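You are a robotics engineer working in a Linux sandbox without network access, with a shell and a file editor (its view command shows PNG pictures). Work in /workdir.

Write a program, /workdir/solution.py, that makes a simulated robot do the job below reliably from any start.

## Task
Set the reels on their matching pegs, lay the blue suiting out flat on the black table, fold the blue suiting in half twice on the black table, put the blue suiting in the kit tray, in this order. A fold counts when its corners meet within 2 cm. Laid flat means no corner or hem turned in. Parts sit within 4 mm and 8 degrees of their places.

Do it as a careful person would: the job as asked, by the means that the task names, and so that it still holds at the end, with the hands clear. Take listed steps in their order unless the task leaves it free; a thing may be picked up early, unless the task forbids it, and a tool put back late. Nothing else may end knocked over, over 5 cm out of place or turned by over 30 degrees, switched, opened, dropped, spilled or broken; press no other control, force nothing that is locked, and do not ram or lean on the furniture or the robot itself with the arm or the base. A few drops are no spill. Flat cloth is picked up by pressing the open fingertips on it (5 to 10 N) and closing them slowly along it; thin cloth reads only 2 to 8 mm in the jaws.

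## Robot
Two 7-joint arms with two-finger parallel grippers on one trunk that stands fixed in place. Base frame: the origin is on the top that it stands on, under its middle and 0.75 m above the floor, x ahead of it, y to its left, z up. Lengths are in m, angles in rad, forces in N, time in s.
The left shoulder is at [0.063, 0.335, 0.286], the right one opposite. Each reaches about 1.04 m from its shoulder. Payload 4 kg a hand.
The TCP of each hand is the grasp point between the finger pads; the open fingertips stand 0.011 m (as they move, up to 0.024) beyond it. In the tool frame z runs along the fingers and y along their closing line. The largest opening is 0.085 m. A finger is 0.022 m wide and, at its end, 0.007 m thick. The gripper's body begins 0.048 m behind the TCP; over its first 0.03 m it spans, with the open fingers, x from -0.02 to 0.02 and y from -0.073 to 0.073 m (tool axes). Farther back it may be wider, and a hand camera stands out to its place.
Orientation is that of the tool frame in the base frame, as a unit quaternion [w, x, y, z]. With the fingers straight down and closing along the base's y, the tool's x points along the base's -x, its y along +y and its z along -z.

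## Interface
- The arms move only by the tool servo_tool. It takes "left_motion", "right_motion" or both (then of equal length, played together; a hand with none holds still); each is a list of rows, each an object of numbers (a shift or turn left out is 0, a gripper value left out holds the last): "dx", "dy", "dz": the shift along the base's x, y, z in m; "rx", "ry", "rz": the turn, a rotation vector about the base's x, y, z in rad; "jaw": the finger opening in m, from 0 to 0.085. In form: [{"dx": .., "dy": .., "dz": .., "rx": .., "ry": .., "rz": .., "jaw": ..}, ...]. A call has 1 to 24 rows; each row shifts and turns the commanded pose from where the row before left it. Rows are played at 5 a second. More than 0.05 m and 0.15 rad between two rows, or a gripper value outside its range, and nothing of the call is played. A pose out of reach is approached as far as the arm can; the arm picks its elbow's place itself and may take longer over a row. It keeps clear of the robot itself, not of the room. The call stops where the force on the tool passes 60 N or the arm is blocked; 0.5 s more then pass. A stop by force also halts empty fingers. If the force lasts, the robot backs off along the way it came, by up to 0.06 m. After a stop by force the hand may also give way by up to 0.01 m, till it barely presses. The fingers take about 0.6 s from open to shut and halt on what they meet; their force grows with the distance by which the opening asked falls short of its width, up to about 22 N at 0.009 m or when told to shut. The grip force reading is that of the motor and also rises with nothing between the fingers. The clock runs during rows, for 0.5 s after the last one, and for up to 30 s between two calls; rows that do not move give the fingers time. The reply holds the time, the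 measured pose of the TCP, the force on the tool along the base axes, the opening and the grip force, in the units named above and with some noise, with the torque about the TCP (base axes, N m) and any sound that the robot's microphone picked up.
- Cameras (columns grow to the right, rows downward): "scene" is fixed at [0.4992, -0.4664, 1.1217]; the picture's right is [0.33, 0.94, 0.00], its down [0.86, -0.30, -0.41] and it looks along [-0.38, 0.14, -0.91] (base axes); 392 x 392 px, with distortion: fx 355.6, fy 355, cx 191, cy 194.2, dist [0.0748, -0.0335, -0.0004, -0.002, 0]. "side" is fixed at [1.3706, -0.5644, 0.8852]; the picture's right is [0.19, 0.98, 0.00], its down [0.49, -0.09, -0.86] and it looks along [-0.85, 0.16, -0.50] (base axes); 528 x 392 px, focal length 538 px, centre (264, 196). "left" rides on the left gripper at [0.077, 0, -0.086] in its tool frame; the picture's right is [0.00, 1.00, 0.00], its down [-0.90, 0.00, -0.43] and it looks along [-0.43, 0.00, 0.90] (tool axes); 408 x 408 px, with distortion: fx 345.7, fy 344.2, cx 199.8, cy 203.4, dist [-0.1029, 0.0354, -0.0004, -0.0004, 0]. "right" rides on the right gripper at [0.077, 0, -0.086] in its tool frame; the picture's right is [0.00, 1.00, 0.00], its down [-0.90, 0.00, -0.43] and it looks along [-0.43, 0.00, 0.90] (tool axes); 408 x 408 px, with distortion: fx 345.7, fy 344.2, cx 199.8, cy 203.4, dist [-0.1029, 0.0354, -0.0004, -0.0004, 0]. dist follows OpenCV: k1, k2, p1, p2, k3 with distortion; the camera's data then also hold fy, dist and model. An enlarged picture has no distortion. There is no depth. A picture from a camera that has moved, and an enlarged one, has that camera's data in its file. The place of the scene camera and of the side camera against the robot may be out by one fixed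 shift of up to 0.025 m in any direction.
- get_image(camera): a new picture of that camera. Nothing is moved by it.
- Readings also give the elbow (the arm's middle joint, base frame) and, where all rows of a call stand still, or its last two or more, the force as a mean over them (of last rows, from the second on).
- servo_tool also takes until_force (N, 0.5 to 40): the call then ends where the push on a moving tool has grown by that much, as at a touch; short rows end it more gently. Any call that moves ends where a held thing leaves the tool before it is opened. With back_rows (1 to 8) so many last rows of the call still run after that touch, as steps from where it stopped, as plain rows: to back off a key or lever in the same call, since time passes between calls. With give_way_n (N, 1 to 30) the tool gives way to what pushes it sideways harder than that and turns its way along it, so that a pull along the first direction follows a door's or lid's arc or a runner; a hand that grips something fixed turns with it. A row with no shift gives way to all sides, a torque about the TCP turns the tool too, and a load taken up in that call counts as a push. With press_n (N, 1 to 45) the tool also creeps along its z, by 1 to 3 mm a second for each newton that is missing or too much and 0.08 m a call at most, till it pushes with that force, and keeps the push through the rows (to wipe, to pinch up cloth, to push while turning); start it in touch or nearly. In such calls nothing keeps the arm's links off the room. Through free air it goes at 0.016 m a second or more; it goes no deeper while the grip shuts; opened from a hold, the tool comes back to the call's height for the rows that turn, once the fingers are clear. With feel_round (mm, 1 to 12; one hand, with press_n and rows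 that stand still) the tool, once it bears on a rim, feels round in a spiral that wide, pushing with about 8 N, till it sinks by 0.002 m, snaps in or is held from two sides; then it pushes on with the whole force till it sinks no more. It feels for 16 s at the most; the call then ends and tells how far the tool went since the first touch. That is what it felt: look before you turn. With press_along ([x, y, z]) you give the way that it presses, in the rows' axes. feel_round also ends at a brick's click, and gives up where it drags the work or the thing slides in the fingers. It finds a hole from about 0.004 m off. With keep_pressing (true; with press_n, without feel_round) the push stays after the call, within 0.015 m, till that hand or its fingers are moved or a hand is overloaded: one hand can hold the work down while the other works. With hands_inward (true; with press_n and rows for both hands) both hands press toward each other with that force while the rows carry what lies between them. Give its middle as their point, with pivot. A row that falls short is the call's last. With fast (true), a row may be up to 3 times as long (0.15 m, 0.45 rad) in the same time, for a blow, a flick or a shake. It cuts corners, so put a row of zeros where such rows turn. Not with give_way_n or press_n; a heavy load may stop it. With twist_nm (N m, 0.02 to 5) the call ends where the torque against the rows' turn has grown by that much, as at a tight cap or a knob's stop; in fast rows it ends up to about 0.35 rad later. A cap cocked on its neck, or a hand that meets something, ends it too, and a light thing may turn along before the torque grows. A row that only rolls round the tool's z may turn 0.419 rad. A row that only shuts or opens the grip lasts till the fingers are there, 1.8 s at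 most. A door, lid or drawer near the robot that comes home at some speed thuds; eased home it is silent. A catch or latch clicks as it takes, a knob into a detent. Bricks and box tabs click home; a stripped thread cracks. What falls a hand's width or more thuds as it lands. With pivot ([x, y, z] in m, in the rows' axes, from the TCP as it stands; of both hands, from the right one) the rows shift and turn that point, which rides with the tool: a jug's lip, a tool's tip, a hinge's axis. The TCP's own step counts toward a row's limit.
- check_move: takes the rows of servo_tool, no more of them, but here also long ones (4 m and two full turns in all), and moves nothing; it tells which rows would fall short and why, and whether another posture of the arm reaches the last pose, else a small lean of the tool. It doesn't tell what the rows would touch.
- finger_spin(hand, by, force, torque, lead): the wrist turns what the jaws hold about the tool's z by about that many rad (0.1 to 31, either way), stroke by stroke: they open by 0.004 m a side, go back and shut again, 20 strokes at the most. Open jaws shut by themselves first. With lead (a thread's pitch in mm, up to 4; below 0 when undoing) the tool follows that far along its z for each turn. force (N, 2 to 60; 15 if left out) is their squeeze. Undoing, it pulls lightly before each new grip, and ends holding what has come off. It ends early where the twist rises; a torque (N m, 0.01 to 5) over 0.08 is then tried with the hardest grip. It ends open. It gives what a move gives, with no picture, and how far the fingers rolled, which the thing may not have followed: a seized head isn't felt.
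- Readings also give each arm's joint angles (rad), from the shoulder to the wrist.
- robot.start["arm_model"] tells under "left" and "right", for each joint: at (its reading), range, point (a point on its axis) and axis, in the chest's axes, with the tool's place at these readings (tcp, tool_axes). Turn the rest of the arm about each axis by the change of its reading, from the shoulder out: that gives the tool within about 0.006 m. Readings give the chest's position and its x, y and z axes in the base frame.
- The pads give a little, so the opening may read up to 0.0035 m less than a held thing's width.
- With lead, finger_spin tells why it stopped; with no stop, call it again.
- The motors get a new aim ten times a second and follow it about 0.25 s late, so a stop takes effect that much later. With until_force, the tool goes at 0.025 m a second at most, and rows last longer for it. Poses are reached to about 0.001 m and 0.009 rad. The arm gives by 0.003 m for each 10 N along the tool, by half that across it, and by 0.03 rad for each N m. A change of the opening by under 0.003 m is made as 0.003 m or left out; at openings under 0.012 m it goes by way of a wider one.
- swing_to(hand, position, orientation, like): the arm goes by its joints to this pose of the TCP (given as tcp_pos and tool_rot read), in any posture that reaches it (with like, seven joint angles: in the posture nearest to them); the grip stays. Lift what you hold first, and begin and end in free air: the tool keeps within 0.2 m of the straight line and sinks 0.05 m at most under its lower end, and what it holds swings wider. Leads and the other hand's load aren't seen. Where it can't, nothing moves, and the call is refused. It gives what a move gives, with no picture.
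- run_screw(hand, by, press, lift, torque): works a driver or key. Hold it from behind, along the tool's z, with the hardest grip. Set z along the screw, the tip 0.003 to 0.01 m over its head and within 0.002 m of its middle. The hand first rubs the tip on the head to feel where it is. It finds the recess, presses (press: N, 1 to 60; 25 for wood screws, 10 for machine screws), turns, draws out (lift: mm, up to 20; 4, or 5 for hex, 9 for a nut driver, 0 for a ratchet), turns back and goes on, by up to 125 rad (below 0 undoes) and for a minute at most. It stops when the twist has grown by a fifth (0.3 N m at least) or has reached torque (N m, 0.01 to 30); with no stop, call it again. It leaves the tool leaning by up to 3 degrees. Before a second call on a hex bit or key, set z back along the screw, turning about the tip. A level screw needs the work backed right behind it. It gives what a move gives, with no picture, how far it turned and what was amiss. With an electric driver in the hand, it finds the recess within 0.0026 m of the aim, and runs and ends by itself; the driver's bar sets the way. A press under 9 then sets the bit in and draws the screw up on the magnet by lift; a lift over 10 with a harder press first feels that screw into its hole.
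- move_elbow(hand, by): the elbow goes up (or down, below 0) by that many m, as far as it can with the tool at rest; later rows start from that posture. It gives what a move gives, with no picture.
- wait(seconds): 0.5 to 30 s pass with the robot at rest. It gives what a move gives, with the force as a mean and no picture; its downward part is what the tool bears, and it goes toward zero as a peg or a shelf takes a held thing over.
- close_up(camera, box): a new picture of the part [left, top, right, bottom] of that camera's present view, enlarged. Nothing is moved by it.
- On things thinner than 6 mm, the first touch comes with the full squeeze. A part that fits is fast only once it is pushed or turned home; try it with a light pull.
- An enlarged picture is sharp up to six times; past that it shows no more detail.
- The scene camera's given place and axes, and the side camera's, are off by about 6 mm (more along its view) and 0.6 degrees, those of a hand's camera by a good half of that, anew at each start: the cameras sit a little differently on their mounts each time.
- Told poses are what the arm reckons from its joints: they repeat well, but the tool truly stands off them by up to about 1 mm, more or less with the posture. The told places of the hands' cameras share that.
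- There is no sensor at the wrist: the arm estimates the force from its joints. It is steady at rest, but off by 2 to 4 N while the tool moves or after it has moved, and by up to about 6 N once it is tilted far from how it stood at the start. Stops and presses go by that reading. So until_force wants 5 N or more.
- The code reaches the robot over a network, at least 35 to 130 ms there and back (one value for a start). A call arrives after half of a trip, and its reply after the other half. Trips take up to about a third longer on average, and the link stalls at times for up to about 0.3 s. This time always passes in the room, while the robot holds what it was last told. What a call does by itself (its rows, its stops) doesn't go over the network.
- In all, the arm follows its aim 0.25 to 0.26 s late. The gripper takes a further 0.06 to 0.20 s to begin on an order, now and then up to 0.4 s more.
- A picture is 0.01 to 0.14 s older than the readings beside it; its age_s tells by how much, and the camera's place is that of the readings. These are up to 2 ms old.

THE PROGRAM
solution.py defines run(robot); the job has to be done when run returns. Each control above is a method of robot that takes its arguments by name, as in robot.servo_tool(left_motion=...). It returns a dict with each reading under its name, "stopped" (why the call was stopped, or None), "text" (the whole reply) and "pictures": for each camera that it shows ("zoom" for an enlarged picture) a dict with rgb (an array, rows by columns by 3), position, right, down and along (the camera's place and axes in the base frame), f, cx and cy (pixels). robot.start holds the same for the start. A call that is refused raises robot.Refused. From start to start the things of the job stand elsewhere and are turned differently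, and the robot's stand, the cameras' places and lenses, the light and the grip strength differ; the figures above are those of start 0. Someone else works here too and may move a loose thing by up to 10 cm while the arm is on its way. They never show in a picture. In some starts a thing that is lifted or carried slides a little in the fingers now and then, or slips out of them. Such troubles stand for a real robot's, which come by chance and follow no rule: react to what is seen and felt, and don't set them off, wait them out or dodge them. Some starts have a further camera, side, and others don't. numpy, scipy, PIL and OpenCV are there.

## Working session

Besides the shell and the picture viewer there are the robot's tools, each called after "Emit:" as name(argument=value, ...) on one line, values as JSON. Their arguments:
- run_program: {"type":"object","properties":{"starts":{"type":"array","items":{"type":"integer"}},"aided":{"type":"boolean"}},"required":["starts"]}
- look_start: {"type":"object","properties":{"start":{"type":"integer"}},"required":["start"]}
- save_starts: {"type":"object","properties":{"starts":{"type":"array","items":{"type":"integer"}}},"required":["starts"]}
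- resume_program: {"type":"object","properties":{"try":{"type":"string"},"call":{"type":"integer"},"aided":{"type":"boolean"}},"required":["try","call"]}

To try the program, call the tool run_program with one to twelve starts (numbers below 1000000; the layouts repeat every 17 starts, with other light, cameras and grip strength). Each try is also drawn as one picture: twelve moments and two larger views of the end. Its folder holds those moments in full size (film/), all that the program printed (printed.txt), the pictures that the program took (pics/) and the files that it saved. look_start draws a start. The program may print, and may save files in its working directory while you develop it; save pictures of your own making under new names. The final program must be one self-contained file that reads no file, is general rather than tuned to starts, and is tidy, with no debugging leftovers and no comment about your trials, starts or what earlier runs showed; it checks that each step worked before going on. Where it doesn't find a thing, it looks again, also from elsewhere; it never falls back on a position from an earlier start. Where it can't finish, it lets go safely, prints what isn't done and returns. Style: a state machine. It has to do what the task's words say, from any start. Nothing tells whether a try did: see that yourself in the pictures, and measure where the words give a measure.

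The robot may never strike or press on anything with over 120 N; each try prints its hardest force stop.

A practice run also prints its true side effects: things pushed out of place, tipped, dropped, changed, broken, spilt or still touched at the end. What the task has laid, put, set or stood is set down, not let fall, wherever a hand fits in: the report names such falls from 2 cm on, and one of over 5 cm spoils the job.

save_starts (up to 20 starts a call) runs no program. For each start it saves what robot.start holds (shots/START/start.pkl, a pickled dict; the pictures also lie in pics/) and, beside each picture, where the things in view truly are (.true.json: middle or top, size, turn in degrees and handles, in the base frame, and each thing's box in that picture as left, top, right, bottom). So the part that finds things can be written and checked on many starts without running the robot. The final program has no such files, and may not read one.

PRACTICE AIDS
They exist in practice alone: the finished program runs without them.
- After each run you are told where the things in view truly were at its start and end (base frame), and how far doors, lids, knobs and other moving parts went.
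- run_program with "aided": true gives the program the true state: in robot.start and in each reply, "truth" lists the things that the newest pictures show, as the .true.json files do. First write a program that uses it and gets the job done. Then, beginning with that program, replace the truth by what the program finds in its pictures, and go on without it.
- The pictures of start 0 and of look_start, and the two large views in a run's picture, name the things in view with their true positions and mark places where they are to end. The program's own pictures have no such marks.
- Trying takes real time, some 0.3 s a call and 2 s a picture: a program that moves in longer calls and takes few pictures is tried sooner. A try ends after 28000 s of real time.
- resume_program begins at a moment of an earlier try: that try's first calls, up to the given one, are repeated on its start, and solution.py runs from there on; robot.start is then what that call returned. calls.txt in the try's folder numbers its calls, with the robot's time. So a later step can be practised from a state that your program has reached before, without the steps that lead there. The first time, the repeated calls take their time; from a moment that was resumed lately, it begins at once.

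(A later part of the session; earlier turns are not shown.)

```bash
cd /workdir && ls && wc -l src/*.py && cat src/10_head.py src/20_geometry.py src/30_rig.py
```

```text
__pycache__
dev
pics
runs
shots
solution.py
src
src_bak_054
src_bak_055
start0
view
   17 src/10_head.py
  117 src/20_geometry.py
  218 src/30_rig.py
  171 src/40_cloth_vision.py
  223 src/50_tray_vision.py
  145 src/60_reels.py
  329 src/70_flat.py
  184 src/80_fold.py
   55 src/85_stow.py
   80 src/90_job.py
 1539 total
"""Reels onto their pegs; the blue suiting laid flat, folded twice and put in the kit tray.

The job is a state machine (class Job). Every state starts from a fresh look, so a slip or a
thing that was moved only sends it back to the state that deals with what is seen then.
"""
import math
from collections import Counter
from contextlib import suppress

import cv2
import numpy as np
from scipy import ndimage
from scipy.optimize import least_squares, linear_sum_assignment
from scipy.spatial.transform import Rotation

deg = math.radians


# ---------------------------------------------------------------- geometry and cameras

FINGERS_DOWN = np.diag([-1.0, 1.0, -1.0])
UP = np.array([0, 0, 0.06, 0, 0, 0])  # added to a pose, takes the fingers clear of the work


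def unit(v):
    return np.asarray(v, float) / max(np.linalg.norm(v), 1e-9)


def heading(angle):
    return np.array([math.cos(angle), math.sin(angle)])


def bearing(v):
    return math.atan2(v[1], v[0])


def left_of(v):
    return np.array([-v[1], v[0]])


def nearest_turn(angle, to, period=2 * math.pi):
    """The angle, give or take whole periods, that lies nearest to another."""
    return to + (angle - to + period / 2) % period - period / 2


def ramp(x, zero, one):
    return np.clip((x - zero) / (one - zero), 0.0, 1.0)


def pose(xy, z, yaw, tilt=0.0, roll=0.0):
    """A hand pose. The jaws close across yaw, tilt leans the wrist toward yaw, and roll leans it
    toward the right of yaw."""
    return np.array([xy[0], xy[1], z, yaw, tilt, roll], float)


def tool_axes(p):
    return Rotation.from_euler("ZYX", p[3:]).as_matrix() @ FINGERS_DOWN


def project(picture, points):
    """Pixels at which a picture shows points of the base frame."""
    d = np.asarray(points, float) - picture["position"]
    depth = np.maximum(d @ picture["along"], 1e-3)
    x, y = d @ picture["right"] / depth, d @ picture["down"] / depth
    if picture.get("dist") is not None:
        k1, k2, p1, p2, k3 = picture["dist"]
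        r2 = np.minimum(x * x + y * y, 1.0)
        k = 1 + r2 * (k1 + r2 * (k2 + r2 * k3))
        x, y = x * k + 2 * p1 * x * y + p2 * (r2 + 2 * x * x), y * k + p1 * (r2 + 2 * y * y) + 2 * p2 * x * y
    return np.stack([picture["f"] * x + picture["cx"], picture.get("fy", picture["f"]) * y + picture["cy"]], -1)


def on_level(picture, pixels, z):
    """Where the sight lines of pixels meet the level z."""
    pixels = np.asarray(pixels, float)
    camera = np.array([[picture["f"], 0, picture["cx"]], [0, picture.get("fy", picture["f"]), picture["cy"]], [0, 0, 1]])
    dist = np.array(picture["dist"] if picture.get("dist") is not None else [0.0] * 5, float)
    flat = cv2.undistortPoints(pixels.reshape(-1, 1, 2), camera, dist).reshape(pixels.shape)
    rays = flat[..., :1] * picture["right"] + flat[..., 1:] * picture["down"] + picture["along"]
    origin = np.asarray(picture["position"], float)
    return origin[:2] + rays[..., :2] * (z - origin[2]) / rays[..., 2:]


def remounted(picture, mount):
    """A picture with its camera shifted and turned, in its own axes, by these six numbers."""
    axes = np.array([picture["right"], picture["down"], picture["along"]], float).T
    right, down, along = (axes @ Rotation.from_rotvec(mount[3:]).as_matrix()).T
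    return {**picture, "position": picture["position"] + axes @ mount[:3], "right": right, "down": down, "along": along}


class TopView:
    """A picture redrawn on a level plane: rows run along x, columns along y."""

    def __init__(self, picture, centre, size, z=0.0, step=0.001):
        self.picture, self.step, self.origin = picture, step, np.asarray(centre, float)[:2] - size / 2
        ticks = np.arange(int(size / step)) * step
        self.x, self.y = np.meshgrid(self.origin[0] + ticks, self.origin[1] + ticks, indexing="ij")
        u, v = np.moveaxis(project(picture, np.dstack([self.x, self.y, np.full_like(self.x, z)])), -1, 0).astype(np.float32)
        rgb = np.asarray(picture["rgb"], np.float32)
        self.seen = (u >= 0) & (v >= 0) & (u <= rgb.shape[1] - 1) & (v <= rgb.shape[0] - 1)
        self.rgb = cv2.remap(rgb, u, v, cv2.INTER_LINEAR, borderMode=cv2.BORDER_REPLICATE)

    def points(self, cells):
        return self.origin + np.asarray(cells, float) * self.step

    def sample(self, field, points):
        cells = (np.asarray(points, float) - self.origin) / self.step
        return ndimage.map_coordinates(field, np.moveaxis(cells, -1, 0), order=1, mode="nearest")


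def blur(image, sigma):
    return cv2.GaussianBlur(np.asarray(image, np.float32), (0, 0), sigma)


def disc(radius):
    return cv2.getStructuringElement(cv2.MORPH_ELLIPSE, (2 * radius + 1, 2 * radius + 1))


def closed(mask, radius):
    return cv2.morphologyEx(mask.astype(np.uint8), cv2.MORPH_CLOSE, disc(radius)) > 0


def opened(mask, radius):
    return cv2.morphologyEx(mask.astype(np.uint8), cv2.MORPH_OPEN, disc(radius)) > 0


def grown(mask, radius):
    return cv2.dilate(mask.astype(np.uint8), disc(radius)) > 0


def largest(mask):
    labels, count = ndimage.label(mask)
    return labels == 1 + np.argmax(np.bincount(labels.ravel())[1:]) if count else mask


# ---------------------------------------------------------------- the robot

HANDS = ("left", "right")
HAND_CAMERA = np.array([0.077, 0.0, -0.086])  # in the tool frame
CAMERA_SQUINT = 0.444  # between a hand camera's view and its fingers
HAND_LENGTH = 0.307  # wrist to TCP
ARM_LENGTH = 0.72  # shoulder to wrist
PIN_FORCE = 8.0
ONE_PLY = 0.001  # the least opening that tells of cloth in the jaws


class Trouble(Exception):
    """A step didn't go as planned; the job lets go and looks again."""


class Rig:
    """Moves by absolute poses, and pictures of places."""

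    def __init__(self, robot):
        self.robot, self.now = robot, dict(robot.start)
        chest, axes = np.array(self.now["chest position"]), np.array(self.now["chest axes"])
        self.shoulder = {h: chest + np.array(self.now["arm_model"][h]["point"][1]) @ axes for h in HANDS}
        self.base = {h: (chest + np.array(self.now["arm_model"][h]["point"][0]) @ axes)[:2] for h in HANDS}
        self.yaw = {h: self.easy_yaw(h, self.now[h + "_tcp_pos"]) for h in HANDS}
        self.lens, self.mount = {}, {h: np.zeros(6) for h in HANDS}

    def call(self, tool, **arguments):
        try:
            reply = getattr(self.robot, tool)(**arguments)
        except self.robot.Refused as refusal:
            raise Trouble(f"{tool} was refused: {refusal}") from None
        self.now.update(reply)
        return reply

    def gap(self, hand):
        return self.now[hand + "_finger_gap"]

    def pose(self, hand):
        w, x, y, z = self.now[hand + "_tool_rot"]
        yaw, tilt, roll = Rotation.from_matrix(Rotation.from_quat([x, y, z, w]).as_matrix() @ FINGERS_DOWN).as_euler("ZYX")
        self.yaw[hand] = nearest_turn(yaw, self.yaw[hand])
        return np.array([*self.now[hand + "_tcp_pos"], self.yaw[hand], tilt, roll])

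    def easy_yaw(self, hand, xy):
        """The yaw at which the wrist is in the middle of its range."""
        return bearing(np.asarray(xy[:2]) - self.base[hand]) + math.pi

    def right_pose(self, spots, yaw):
        """The right hand's pose at the first of some spots, with the jaws closing across yaw. Near the
        arm's base the hand has to lean away from it; None if that isn't enough."""
        for tilt in np.radians([0, 8, -8, 16, -16, 24, -24, 32, -32]):
            wrists = np.asarray(spots) + HAND_LENGTH * math.sin(tilt) * heading(yaw)
            if np.linalg.norm(wrists - self.base["right"], axis=1).min() > 0.25:
                return pose(spots[0], 0.025, yaw, tilt)
        return None

    def play(self, rows, **options):
        """Plays {hand: rows}. Tells whether a touch that was asked for ended it."""
        for k in range(0, max(map(len, rows.values())), 24):
            stopped = self.call("servo_tool", **{h + "_motion": r[k:k + 24] for h, r in rows.items()}, **options)["stopped"]
            for hand in rows:
                self.pose(hand)
            if stopped and "until_force" in options and "left the tool" not in stopped:
                return True
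            if stopped:
                raise Trouble(stopped)
        return False

    def rows(self, ways, step, turn, jaw):
        """Rows that take the hands together through {hand: poses}, with one opening or one for each pose."""
        rows, last = {h: [] for h in ways}, [self.pose(h) for h in ways]
        for k, targets in enumerate(zip(*ways.values())):
            grip = {} if jaw is None else {"jaw": float(jaw[k] if np.ndim(jaw) else jaw)}
            n = max(max(np.linalg.norm((b - a)[:3]) / step, np.abs(b - a)[3:].sum() / turn) for a, b in zip(last, targets))
            for hand, track in zip(ways, np.linspace(last, targets, max(1, math.ceil(n)) + 1, axis=1)):
                for a, b in zip(track, track[1:]):
                    spin = Rotation.from_matrix(tool_axes(b) @ tool_axes(a).T).as_rotvec()
                    rows[hand].append(dict(zip(("dx", "dy", "dz", "rx", "ry", "rz"), map(float, [*(b - a)[:3], *spin])), **grip))
            last = targets
        return rows

    def move(self, ways, step=0.048, jaw=None, strict=True, **options):
        """Takes the hands through {hand: poses}. A hand that was under load ends a little off, so it gets a second go."""
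        for _ in range(2):
            touched = self.play(self.rows(ways, step, 0.145, jaw), **options)
            misses = {h: self.pose(h) - way[-1] for h, way in ways.items()}
            ways = {h: ways[h][-1:] for h, miss in misses.items() if np.linalg.norm(miss[:3]) > 0.008 or np.abs(miss[3:]).max() > 0.08}
            if touched or not strict or not ways:
                return touched
            jaw = None
            say('  SHORT', {h: r3(misses[h]) for h in ways}, 'of', [r3(w[0]) for w in ways.values()], *[r3(self.now[k + '_joint angles'], 1) for k in HANDS], [self.now[h + '_ft_force'] for h in ways], self.now['time'])
        raise Trouble(f"the {' and '.join(ways)} hand fell short of its pose")

    def swing(self, hand, target, like):
        """Takes a hand to a pose by its joints, in the posture nearest to some angles."""
        x, y, z, w = map(float, Rotation.from_matrix(tool_axes(target)).as_quat())
        stopped = self.call("swing_to", hand=hand, position=target[:3].tolist(), orientation=[w, x, y, z], like=like)["stopped"]
        self.yaw[hand] = target[3]
        if stopped:
            raise Trouble(stopped)

    def reaches(self, ways, jaw=None):
        rows = self.rows(ways, 0.5, 1.2, jaw)
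        return "every row is in reach" in self.call("check_move", **{h + "_motion": r for h, r in rows.items()})["text"]

    def trim(self, hand, target):
        """Takes out the millimetre that a move may leave."""
        miss = target[:3] - self.pose(hand)[:3]
        if np.linalg.norm(miss) > 0.0005:
            self.shift([hand], miss)

    def route(self, hand, target, height):
        """Poses that lead up to a height, round the arm's own base, and down to the target."""
        start = self.pose(hand)
        a, b = start[:2] - self.base[hand], target[:2] - self.base[hand]
        way = [np.r_[start[:2], max(start[2], height), start[3:]], np.r_[target[:2], max(target[2], height), target[3:]]]
        way = list(np.linspace(*way, 4))
        for p, s in zip(way, np.linspace(0, 1, 4)):
            radius = np.linalg.norm(a) * (1 - s) + np.linalg.norm(b) * s
            p[:2] = self.base[hand] + radius * heading(bearing(a) * (1 - s) + bearing(b) * s)
        return way + [target]

    def travel(self, targets, height=0.09, **options):
        self.move({h: self.route(h, t, height) for h, t in targets.items()}, **options)

    def shift(self, hands, by, rows=1, jaw=None, **options):
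        row = dict(zip(("dx", "dy", "dz"), (float(v) / rows for v in by)), **({} if jaw is None else {"jaw": float(jaw)}))
        return self.play({h: [row] * rows for h in hands}, **options)

    def rise(self, hands, z):
        """Lifts hands that are to hold nothing, whatever leaves the fingers on the way."""
        for _ in range(4):
            low = {h: [np.r_[self.pose(h)[:2], z, self.pose(h)[3:]]] for h in hands if self.pose(h)[2] < z - 0.01}
            if low:
                with suppress(Trouble):
                    self.move(low, step=0.03, strict=False)

    def untwist(self, hand):
        """Over many moves an arm winds itself round its upper arm, which takes it toward its limits."""
        q = self.now[hand + "_joint angles"]
        if abs(q[2]) > 1.3 or abs(math.sin(q[1]) * math.sin(q[2])) > 0.35:
            with suppress(Trouble):
                self.call("swing_to", hand=hand, position=self.now[hand + "_tcp_pos"], orientation=self.now[hand + "_tool_rot"],
                          like=[q[0] - q[2], q[1], 0.0, q[3], 0.0, q[5], q[6]])
            say('  untwist', hand, r3(q, 2), r3(self.now[hand + "_joint angles"], 2))

    def camera_pose(self, xy, height, yaw):
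        """The hand pose that puts its camera over a place, looking nearly straight down."""
        p = pose(xy, height, yaw, 0.3)
        p[:3] -= tool_axes(p) @ HAND_CAMERA
        return p

    def picture(self, camera):
        self.lens[camera] = self.call("get_image", camera=camera)["pictures"][camera]
        return remounted(self.lens[camera], self.mount.get(camera, np.zeros(6)))

    def close_up(self, hand, point, size):
        """An enlarged picture of a square of that size around a point."""
        lens = self.lens.get(hand) or self.robot.start.get("pictures", {}).get(hand) or self.picture(hand)
        p = self.pose(hand)
        axes = tool_axes(p)
        s, c = math.sin(CAMERA_SQUINT), math.cos(CAMERA_SQUINT)
        lens = {**lens, "position": p[:3] + axes @ HAND_CAMERA, "right": axes[:, 1], "down": axes @ [-c, 0, -s], "along": axes @ [-s, 0, c]}
        side = min(lens["rgb"].shape[:2])
        half = min(side / 2, 0.5 * size * lens["f"] / ((np.asarray(point) - lens["position"]) @ lens["along"]))
        u, v = np.clip(project(lens, point), half, side - half)
        box = [int(u - half), int(v - half), int(u + half), int(v + half)]
        return remounted(self.call("close_up", camera=hand, box=box)["pictures"]["zoom"], self.mount[hand])

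    def pinch(self, targets, opening, floor=0.0):
        """Presses the open fingertips on the cloth at {hand: pose}, closes them slowly and lifts a
        little. Tells the openings that are left."""
        n = math.ceil(opening / 0.0048)
        rows = [{"jaw": float(j), "rz": 0.001 * (-1) ** k} for k, j in enumerate(np.linspace(opening, 0, n + 1)[1:])]
        empty = list(targets)
        for force in (7.0, 10.0):
            level = {h: np.r_[targets[h][:2], floor + touch_height(targets[h][4]) - 0.003, targets[h][3:]] for h in empty}
            self.travel(level, height=0.075 + 6 * floor, jaw=opening)
            press = {"press_n": force, "press_along": [0, 0, -1]}
            self.play({h: [{"jaw": opening}] * 3 for h in empty}, **press)
            self.play({h: rows + [{"rz": 0.001}] for h in empty}, **press)
            self.shift(empty, [0, 0, 0.014], rows=2)
            empty = [h for h in targets if self.gap(h) < ONE_PLY]
            if not empty:
                return [self.gap(h) for h in targets]
            say('  missed', empty)
        raise Trouble("the pinch took no cloth")

    def let_go(self, hands, away):
        """Opens low over the table, and leaves the way the cloth was laid."""
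        dx, dy = (float(v) for v in away)
        rows = [{"jaw": 0.028}, {"dx": dx, "dy": dy, "dz": 0.004}, {"dx": dx, "dy": dy, "dz": 0.02}, {"dz": 0.045}]
        self.play({h: rows for h in hands})

    def pin(self, targets, jaw=0.0, force=PIN_FORCE):
        """Presses the fingertips on the table at {hand: pose}."""
        touch = {h: np.r_[p[:2], touch_height(p[4], jaw), p[3:]] for h, p in targets.items()}
        self.travel({h: p + [0, 0, 0.016, 0, 0, 0] for h, p in touch.items()}, height=0.075, jaw=jaw)
        self.move({h: [p] for h, p in touch.items()}, step=0.006)
        self.play({h: [{"jaw": jaw}] * 2 for h in touch}, press_n=force, press_along=[0, 0, -1])

    def slide(self, shifts, turn=0.0, force=PIN_FORCE):
        """Draws pinned cloth over the table by {hand: shift}, turning it about one fixed point."""
        n = max(2, *(math.ceil(np.linalg.norm(by) / 0.012) for by in shifts.values()), math.ceil(abs(turn) / 0.08))
        arc = np.exp(1j * turn * np.arange(n) / n)
        rows = {h: [{"dx": d.real, "dy": d.imag, "rz": float(turn / n)} for d in (complex(*by) * arc / arc.sum()).tolist()] for h, by in shifts.items()}
        self.play(rows, press_n=force, press_along=[0, 0, -1])


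def finger_reach(jaw):
    """How far the fingertips stand beyond the TCP. They draw back as they open."""
    return 0.0245 - 0.0135 * (jaw / 0.085) ** 3


def touch_height(tilt, jaw=0.0):
    """The TCP's height when the fingertips touch the table."""
    return finger_reach(jaw) * math.cos(tilt) + 0.011 * abs(math.sin(tilt))
```

```bash
cd /workdir && cat src/70_flat.py
```

```text
# ---------------------------------------------------------------- laying the cloth flat

SIDE = 0.297  # of the square cloth
PINCH = 0.044  # the opening with which cloth is pinched up
LOOK_HEIGHT = 0.52
LOOKOUTS = [(0.18, -0.70), (0.05, -0.82), (0.24, -0.5), (0.24, -0.1), (0.24, 0.12), (-0.15, -0.7)]
LEFT_WAIT = pose((0.40, -0.27), 0.2, deg(85), deg(35))
LEFT_PARK = pose((0.36, 0.3), 0.24, deg(120))
TRAY_SIDE = -0.42  # left of this y, the arms work over the tray
LEFT_LINE = -0.485  # the y along which the left hand lays the cloth


class Table:
    """The front edge and the right end of the table, as far as they have been seen."""

    def __init__(self):
        self.fronts, self.ends = [], []

    def note(self, view, covered):
        valid = ndimage.binary_erosion(view.seen if covered is None else view.seen & ~grown(covered, 4), iterations=3)
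        for found, edge in ((self.fronts, table_edge(view, valid, 0, 0.3, 0.46)), (self.ends, table_edge(view, valid, 1, -1.1, -0.82))):
            found += [] if edge is None else [edge]

    @property
    def edge(self):
        if not self.fronts:
            raise Trouble("the table's edge doesn't show")
        return np.median(self.fronts)

    @property
    def front(self):
        """As far as the table is sure to reach."""
        return self.edge - 0.006

    def margin(self, points):
        """How far inside the edges points lie."""
        end = np.median(self.ends) + 0.006 if self.ends else -np.inf
        return np.minimum(self.front - points[..., 0], points[..., 1] - end)


def pinch_spot(cloth, table, tip, yaw):
    """The place nearest to a tip at which both open fingertips stand on the cloth, or None."""
    ticks = np.arange(-0.07, 0.071, 0.002)
    spots = tip + np.stack(np.meshgrid(ticks, ticks), -1).reshape(-1, 2)
    feet = spots + np.array([[(PINCH / 2 + 0.003) * a * left_of(heading(yaw)) + 0.013 * b * heading(yaw)] for a in (-1, 1) for b in (-1, 1)])
    off_cloth = np.maximum(0.005 - cloth.inset(feet), 0).mean(0)
    cost = np.linalg.norm(spots - tip, axis=1) + 6 * off_cloth + (table.margin(feet).min(0) < 0.006)
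    return spots[cost.argmin()] if cost.min() < 0.075 else None


def rear_spot(cloth):
    """Where two open fingers stand just inside the middle of the cloth's rear side."""
    rears = [cloth.outline[np.abs(cloth.outline[:, 1] - cloth.centre[1] - side) < 0.005, 0].min(initial=cloth.centre[0]) for side in (-0.035, 0.035)]
    return np.array([max(rears) + 0.024, cloth.centre[1]])


class Pair:
    """Two tips of the outline by which the hands could spread the cloth, and how much they promise."""

    def __init__(self, cloth, table, i, j):
        self.tips = cloth.outline[[i, j]]
        self.span = np.linalg.norm(self.tips[0] - self.tips[1])
        self.yaw = bearing(self.tips[0] - self.tips[1])
        arc = min(cloth.arc(i, j), cloth.arc(j, i), key=len)
        line = cloth.outline[arc]
        free = table.margin(line) > 0.004
        self.hem = max(np.maximum(way * cloth.hem[arc] * free, 0).mean() for way in (-1, 1))
        self.corners = cloth.corner[[i, j]] * (table.margin(self.tips) > -0.012)
        bulge = np.abs((line - self.tips[0]) @ left_of(heading(self.yaw))).max()
        hem_length = min(self.hem * len(arc) * SPACING, SIDE) * ramp(bulge, 0.09, 0.03)
        one_hem = cloth.hem[arc[:22]].sum() * cloth.hem[arc[-22:]].sum() > 0  # both ends lie the same way to the stripes
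        neighbours = one_hem * ramp(self.corners.min(), 0.25, 0.6)
        self.cornered = neighbours > 0.4
        self.whole = neighbours > 0.7 and self.hem > 0.75 and abs(self.span - SIDE) < 0.03
        self.facing = unit(self.tips.mean(0) - cloth.centre)
        self.score = (hem_length + 0.05 * self.corners.sum() + 0.25 * neighbours + 0.1 * self.whole + 0.5 * min(self.span, SIDE)
                      - 0.5 * bulge - 4 * max(self.span - SIDE - 0.02, 0))


class FlatStates:
    """Both hands spread the cloth, again and again by the best pair of tips, till it lies flat."""

    def view_cloth(self, spot, size=0.52, yaw=0.0):
        """The cloth as the right hand's camera sees it from over a spot, or None."""
        rig = self.rig
        eye = np.array([min(spot[0], 0.25), spot[1]])
        rig.travel({"right": rig.camera_pose(eye, LOOK_HEIGHT, yaw)}, height=0.2, jaw=0.085, strict=False)
        rig.untwist("right")
        view = TopView(rig.close_up("right", [*spot, 0.0], size), spot, size + 0.06)
        mask = cloth_mask(view)
        self.table.note(view, mask)
        return None if mask is None else Cloth(view, mask)

    def stand_by(self, place):
        rig = self.rig
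        if np.linalg.norm((rig.pose("left") - place)[:3]) > 0.01:
            rig.travel({"left": place}, height=0.15, jaw=PINCH, strict=False)
            rig.untwist("left")

    def see_cloth(self, size=0.5):
        """The whole cloth, looked for where it was last and then all over the table."""
        for spot in [self.cloth_at] + LOOKOUTS:
            for _ in range(3):
                if spot[1] > TRAY_SIDE:
                    self.stand_by(LEFT_PARK)
                elif self.rig.pose("right")[1] < TRAY_SIDE:
                    self.stand_by(LEFT_WAIT)
                cloth = self.view_cloth(spot, size, deg(130) if spot[1] > TRAY_SIDE else 0.0)
                size = 0.56
                if cloth is None:
                    break
                self.cloth_at = spot = cloth.centre
                if not cloth.cut_off:
                    note('cloth', cloth=cloth)
                    return cloth
        raise Trouble("the suiting doesn't show")

    def base_clearance(self, spot, yaw):
        """How far from the right arm's base a hand passes that leans from a spot toward yaw."""
        return (self.rig.base["right"] - spot) @ left_of(heading(yaw))

    def left_leans(self, spot, wanted):
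        """(yaw, tilt), the best first, with which the left hand gets to a spot past the right arm's base.

        The less it leans, the better it pinches."""
        rig, leans = self.rig, []
        for tilt in np.radians([22, 30, 38, 46]):
            for yaw in np.radians(np.arange(50, 131, 8)):
                wrist = np.r_[spot, 0.03] - HAND_LENGTH * tool_axes(pose(spot, 0, yaw, tilt))[:, 2]
                if np.linalg.norm(wrist - rig.shoulder["left"]) < ARM_LENGTH - 0.005 and self.base_clearance(spot, yaw) > 0.112:
                    leans.append((yaw, tilt))
        return sorted(leans, key=lambda lean: abs(lean[0] - wanted) + 1.5 * lean[1])

    def holds_for(self, cloth, pair):
        """{hand: pose} for pinching a pair of tips, or None if the hands don't get there."""
        right = pinch_spot(cloth, self.table, pair.tips[1], pair.yaw)
        near = pinch_spot(cloth, self.table, pair.tips[0], deg(90))
        if right is None or near is None or not deg(15) < pair.yaw < deg(165):
            return None
        right = self.rig.right_pose([right], pair.yaw)
        for yaw, tilt in self.left_leans(near, pair.yaw)[:6] if right is not None else []:
            left = pinch_spot(cloth, self.table, pair.tips[0], yaw)
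            apart = 0.0 if left is None else np.linalg.norm(left - right[:2])
            if apart > 0.06:
                holds = {"left": pose(left, 0.025, yaw, tilt), "right": np.r_[right[:4], min(right[4], -deg(25) * ramp(apart, 0.13, 0.07)), 0]}
                if self.rig.reaches({h: [p + UP, p] for h, p in holds.items()}, PINCH):
                    return holds
        return None

    def last_handling(self):
        return next((state for state in reversed(self.history) if state in ("pull_open", "spread", "swivel")), None)

    def stalls(self):
        """For how many spreads the cloth hasn't come any further open."""
        best = stalls = 0
        for share in self.shares:
            best, stalls = (share, 0) if share > best + 0.025 else (best, stalls + 1)
        return stalls

    def ranked_pairs(self, cloth):
        pairs = [Pair(cloth, self.table, i, j) for i in cloth.tips for j in cloth.tips if i != j]
        pairs = [p for p in pairs if p.span > (0.06 if p.cornered else 0.14)]
        stalls, fault = self.stalls(), min(rim_of(cloth.quad()), key=lambda point: cloth.inset([point])[0])
        lasting = self.shares[-1] > 0.82 and (stalls > 2 or self.pair and self.pair.whole)
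        for pair in pairs:
            if self.last_handling() == "swivel":
                pair.score, pair.whole = pair.score - 0.4 * pair.facing[0], pair.whole and self.pair.whole
            elif lasting and clearance(pair.tips, [fault]) < 0.05:  # a fault that hanging leaves has to be stretched out
                pair.score, pair.whole = pair.score + 0.5, False
            pair.score -= 0.1 * stalls * max(pair.facing[0], 0)  # the front hem is the one that was just held
        return sorted(pairs, key=lambda p: -p.score)

    def lies_flat(self, cloth):
        """The pinches leave small creases, so the test eases a little when spreading only moves them about."""
        corners = cloth.quad()
        sides, (missing, outside, _) = sides_of(corners), shape_faults(cloth, corners)
        say('  quad', r3(sides), r3([missing, outside]), 'area', r3(cloth.area / SIDE ** 2, 3), 'margin', r3(self.table.margin(cloth.outline).min()))
        return (missing < 0.0085 + 0.001 * min(self.stalls(), 3) and outside < 0.009 and sides.min() > 0.281
                and cloth.area > 0.94 * SIDE ** 2 and self.table.margin(cloth.outline).min() > -0.003)

    def judge_spread(self):
        """Looks at the cloth and chooses what brings it nearer to lying flat."""
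        self.fallback, self.done = self.judge_spread, 0
        self.cloth = cloth = self.see_cloth()
        share = cloth.area / SIDE ** 2
        if share > 0.55 and cloth.outline[:, 0].min() > 0.045 and self.needs_drawing_in(cloth, -0.003):
            return self.draw_in
        if self.last_handling() != "swivel":
            self.shares.append(share)
        if self.lies_flat(cloth):
            say('  FLAT')
            self.done = 1
            return self.gauge_camera
        hopeless = self.last_handling() != "pull_open" and (share < 0.38 or self.stalls() > 4 or len(self.shares) > 9)
        if hopeless or cloth.centre[1] > TRAY_SIDE:
            return self.pull_open
        pairs = [p for p in self.ranked_pairs(cloth)[:20] if p.score > 0.03]
        can_swivel = share > 0.55 and self.last_handling() == "spread" and pairs and pairs[0].score > 0.5
        for pair in pairs:
            if can_swivel and pair.score < pairs[0].score - 0.14:
                break
            self.pair, self.holds = pair, self.holds_for(cloth, pair)
            if self.holds:
                say('  pair', 'score', r3(pair.score), 'hem', r3(pair.hem, 2), r3(pair.corners, 1), pair.whole, 'best', r3(pairs[0].score), 'facing', r3(pair.facing, 1), 'stalls', self.stalls(), 'left', r3(self.holds['left'][:2]), r3(np.degrees(self.holds['left'][3:5]), 0))
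                note('holds', holds=self.holds)
                return self.spread
        if can_swivel:
            self.pair = pairs[0]
            return self.swivel
        return self.pull_open

    def swivel(self):
        """Turns the cloth on the table till the chosen pair lies at the rear, where both hands reach it."""
        rig, centre = self.rig, self.cloth.centre
        turn = nearest_turn(math.pi - bearing(self.pair.facing), 0.0)
        self.cloth_at = np.array([self.table.edge - 0.18, LEFT_LINE - SIDE / 2])
        say('  swivel', r3(np.degrees(turn), 0))
        rig.pin({"right": pose(centre, 0, rig.easy_yaw("right", centre) - turn / 2)}, 0.085)
        rig.slide({"right": self.cloth_at - centre}, turn)
        rig.rise(["right"], 0.08)
        return self.judge_spread

    def lone_hold(self, cloth, way):
        """(pose, turn) with which the right hand takes the best tip in reach and makes it lead along a way."""
        rig = self.rig
        tips = sorted(cloth.tips, key=lambda i: -cloth.corner[i] - 3 * np.linalg.norm(cloth.outline[i] - cloth.centre))
        middle = cloth.view.points(np.unravel_index(cloth.depth.argmax(), cloth.depth.shape))
        for tip in [*cloth.outline[tips], middle, *cloth.outline[::20]]:
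            near = cloth.outline[np.linalg.norm(cloth.outline - tip, axis=1) < 0.05]
            outward = bearing(tip - near.mean(0)) if len(near) else bearing(way)
            turn = nearest_turn(bearing(way) - outward, 0.0)
            yaw = nearest_turn(outward + math.pi / 2, rig.easy_yaw("right", tip) - 0.35 * turn, math.pi)
            spot = pinch_spot(cloth, self.table, tip, yaw)
            if spot is not None and self.tray.room(spot) > 0.04:
                hold = pose(spot, 0.025, yaw)
                if rig.reaches({"right": rig.route("right", hold, 0.1)}, PINCH):
                    return hold, np.clip(yaw + turn, deg(-10), deg(250)) - yaw
        raise Trouble("no part of the suiting is in reach")

    def pull_open(self):
        """The right hand lifts the best corner and draws it to where the left hand can join in."""
        rig, cloth = self.rig, self.cloth
        self.fallback, self.done, self.shares, self.pair = self.judge_spread, 0, [], None
        start, end = np.array([0.06, -0.84]), np.array([self.table.front - 0.075, LEFT_LINE + 0.035])
        hold, turn = self.lone_hold(cloth, end - start)
        spot, yaw = hold[:2], hold[3]
        note('holds', holds={'right': hold})
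        gaps = rig.pinch({"right": hold}, PINCH, self.tray.floor_at(spot))
        say('  pull', gaps)
        lift = [pose((spot + cloth.centre) / 2, 0.12, yaw)]
        if cloth.centre[1] > TRAY_SIDE:
            lift = rig.route("right", pose((0.3, -0.56), 0.46, yaw + turn), 0.46)
        rig.move({"right": lift + [pose(start, 0.22, yaw + turn)]}, step=0.04, strict=False)
        rig.move({"right": [pose(start + 0.9 * (end - start), 0.05, yaw + turn), pose(end, 0.033, yaw + turn)]}, step=0.03, strict=False)
        rig.let_go(["right"], 0.012 * unit(end - start))
        self.cloth_at = end + 0.4 * (start - end)
        return self.judge_spread

    def spread(self):
        """Lifts the cloth by two tips, draws it taut and lays it toward the table's front edge.

        Held corners would curl under on the table, so they are let go just at the edge."""
        rig, pair = self.rig, self.pair
        gaps = rig.pinch(self.holds, PINCH)
        span = np.linalg.norm(self.holds["left"][:2] - self.holds["right"][:2])
        whole = pair.whole and max(gaps) < 0.0028

        def way(*stations):
            return {"left": [pose((x, LEFT_LINE), z, np.interp(x, [0.13, 0.28], [deg(64), deg(88)]), deg(45)) for x, z in stations],
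                    "right": [pose((x, LEFT_LINE - span), z, deg(90)) for x, z in stations]}

        span = span + SIDE - 0.009 - pair.span if whole else max(span - 0.005, 0.13)
        rig.move(way((0.2, 0.2), (0.17, 0.33)), step=0.035)
        for _ in range(0 if whole else 3):
            taut = rig.shift(["right"], [0, -0.072, 0], rows=24, until_force=5 + 2 * self.stalls())
            span = rig.pose("left")[1] - rig.pose("right")[1] - 0.008 * taut
            if taut or span > SIDE:
                break
        say('  spread', r3(gaps, 4), 'span', r3(span), whole, 't', rig.now['time'])
        rig.move(way((0.13, 0.33), (0.13, 0.3)), step=0.02)
        reach = self.table.front + 0.018 + 0.03  # x + z stays the same, so the cloth is neither dragged nor pleated
        rig.move(way((0.13, 0.285), (0.145, reach - 0.145), (0.28, reach - 0.28), (reach - 0.03, 0.03)), step=0.02)
        rig.let_go(["right"], (0.0, 0.0))
        self.cloth_at = np.array([0.24, LEFT_LINE - SIDE / 2 + 0.02])
        return self.draw_back

    def draw_back(self):
        """The right hand pins the cloth before the left lets go, so it can't slide off, and draws it back."""
        rig = self.rig
        cloth = self.view_cloth(self.cloth_at)
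        if cloth is not None: note('cloth', cloth=cloth)
        if cloth is None or cloth.area < 0.3 * SIDE ** 2:
            raise Trouble("too little of the suiting lies on the table")
        start = rear_spot(cloth)
        rear = [i for i in cloth.tips if cloth.corner[i] > 0.5 and cloth.outline[i, 0] < start[0] + 0.02]
        square = len(rear) == 2 and np.ptp(cloth.outline[rear, 1]) > SIDE - 0.02
        if square:
            by = np.array([self.table.front - 0.01 - SIDE, LEFT_LINE + 0.02]) - cloth.outline[rear].max(0)
        else:
            by = np.array([min(self.table.front - SIDE + 0.005 - cloth.outline[:, 0].min(), -0.03), 0.0])
        say('  back', square, r3(by))
        rig.pin({"right": pose(start, 0, 0.0)}, 0.07)
        rig.shift(HANDS, [0.035, 0, 0], rows=3)
        rig.let_go(["left"], (0.0, 0.0))
        rig.slide({"right": by - [0.035, 0]})
        rig.rise(["right"], 0.08)
        self.cloth_at = cloth.centre + by
        return self.judge_spread

    def needs_drawing_in(self, cloth, overhang):
        return cloth.outline[:, 0].max() > self.table.edge + overhang and self.lately("draw_in", 5) < 2

    def draw_in(self):
        """Draws cloth that stands over the table's edge back onto the table."""
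        rig, cloth = self.rig, self.cloth
        over = cloth.outline[:, 0].max() - self.table.edge
        by = np.array([-0.018 - over - 0.5 * max(over, 0), 0.0])  # what droops looks shorter than it is
        spot = rear_spot(cloth)
        hold = rig.right_pose([spot, spot + by], nearest_turn(0.0, rig.easy_yaw("right", spot) - deg(35), math.pi))
        say('  draw in', r3(by), hold)
        if hold is None:
            raise Trouble("the suiting's rear side is out of reach")
        rig.pin({"right": hold}, 0.07)
        rig.slide({"right": by})
        rig.rise(["right"], 0.08)
        self.cloth_at = cloth.centre + by
        return self.fallback
```

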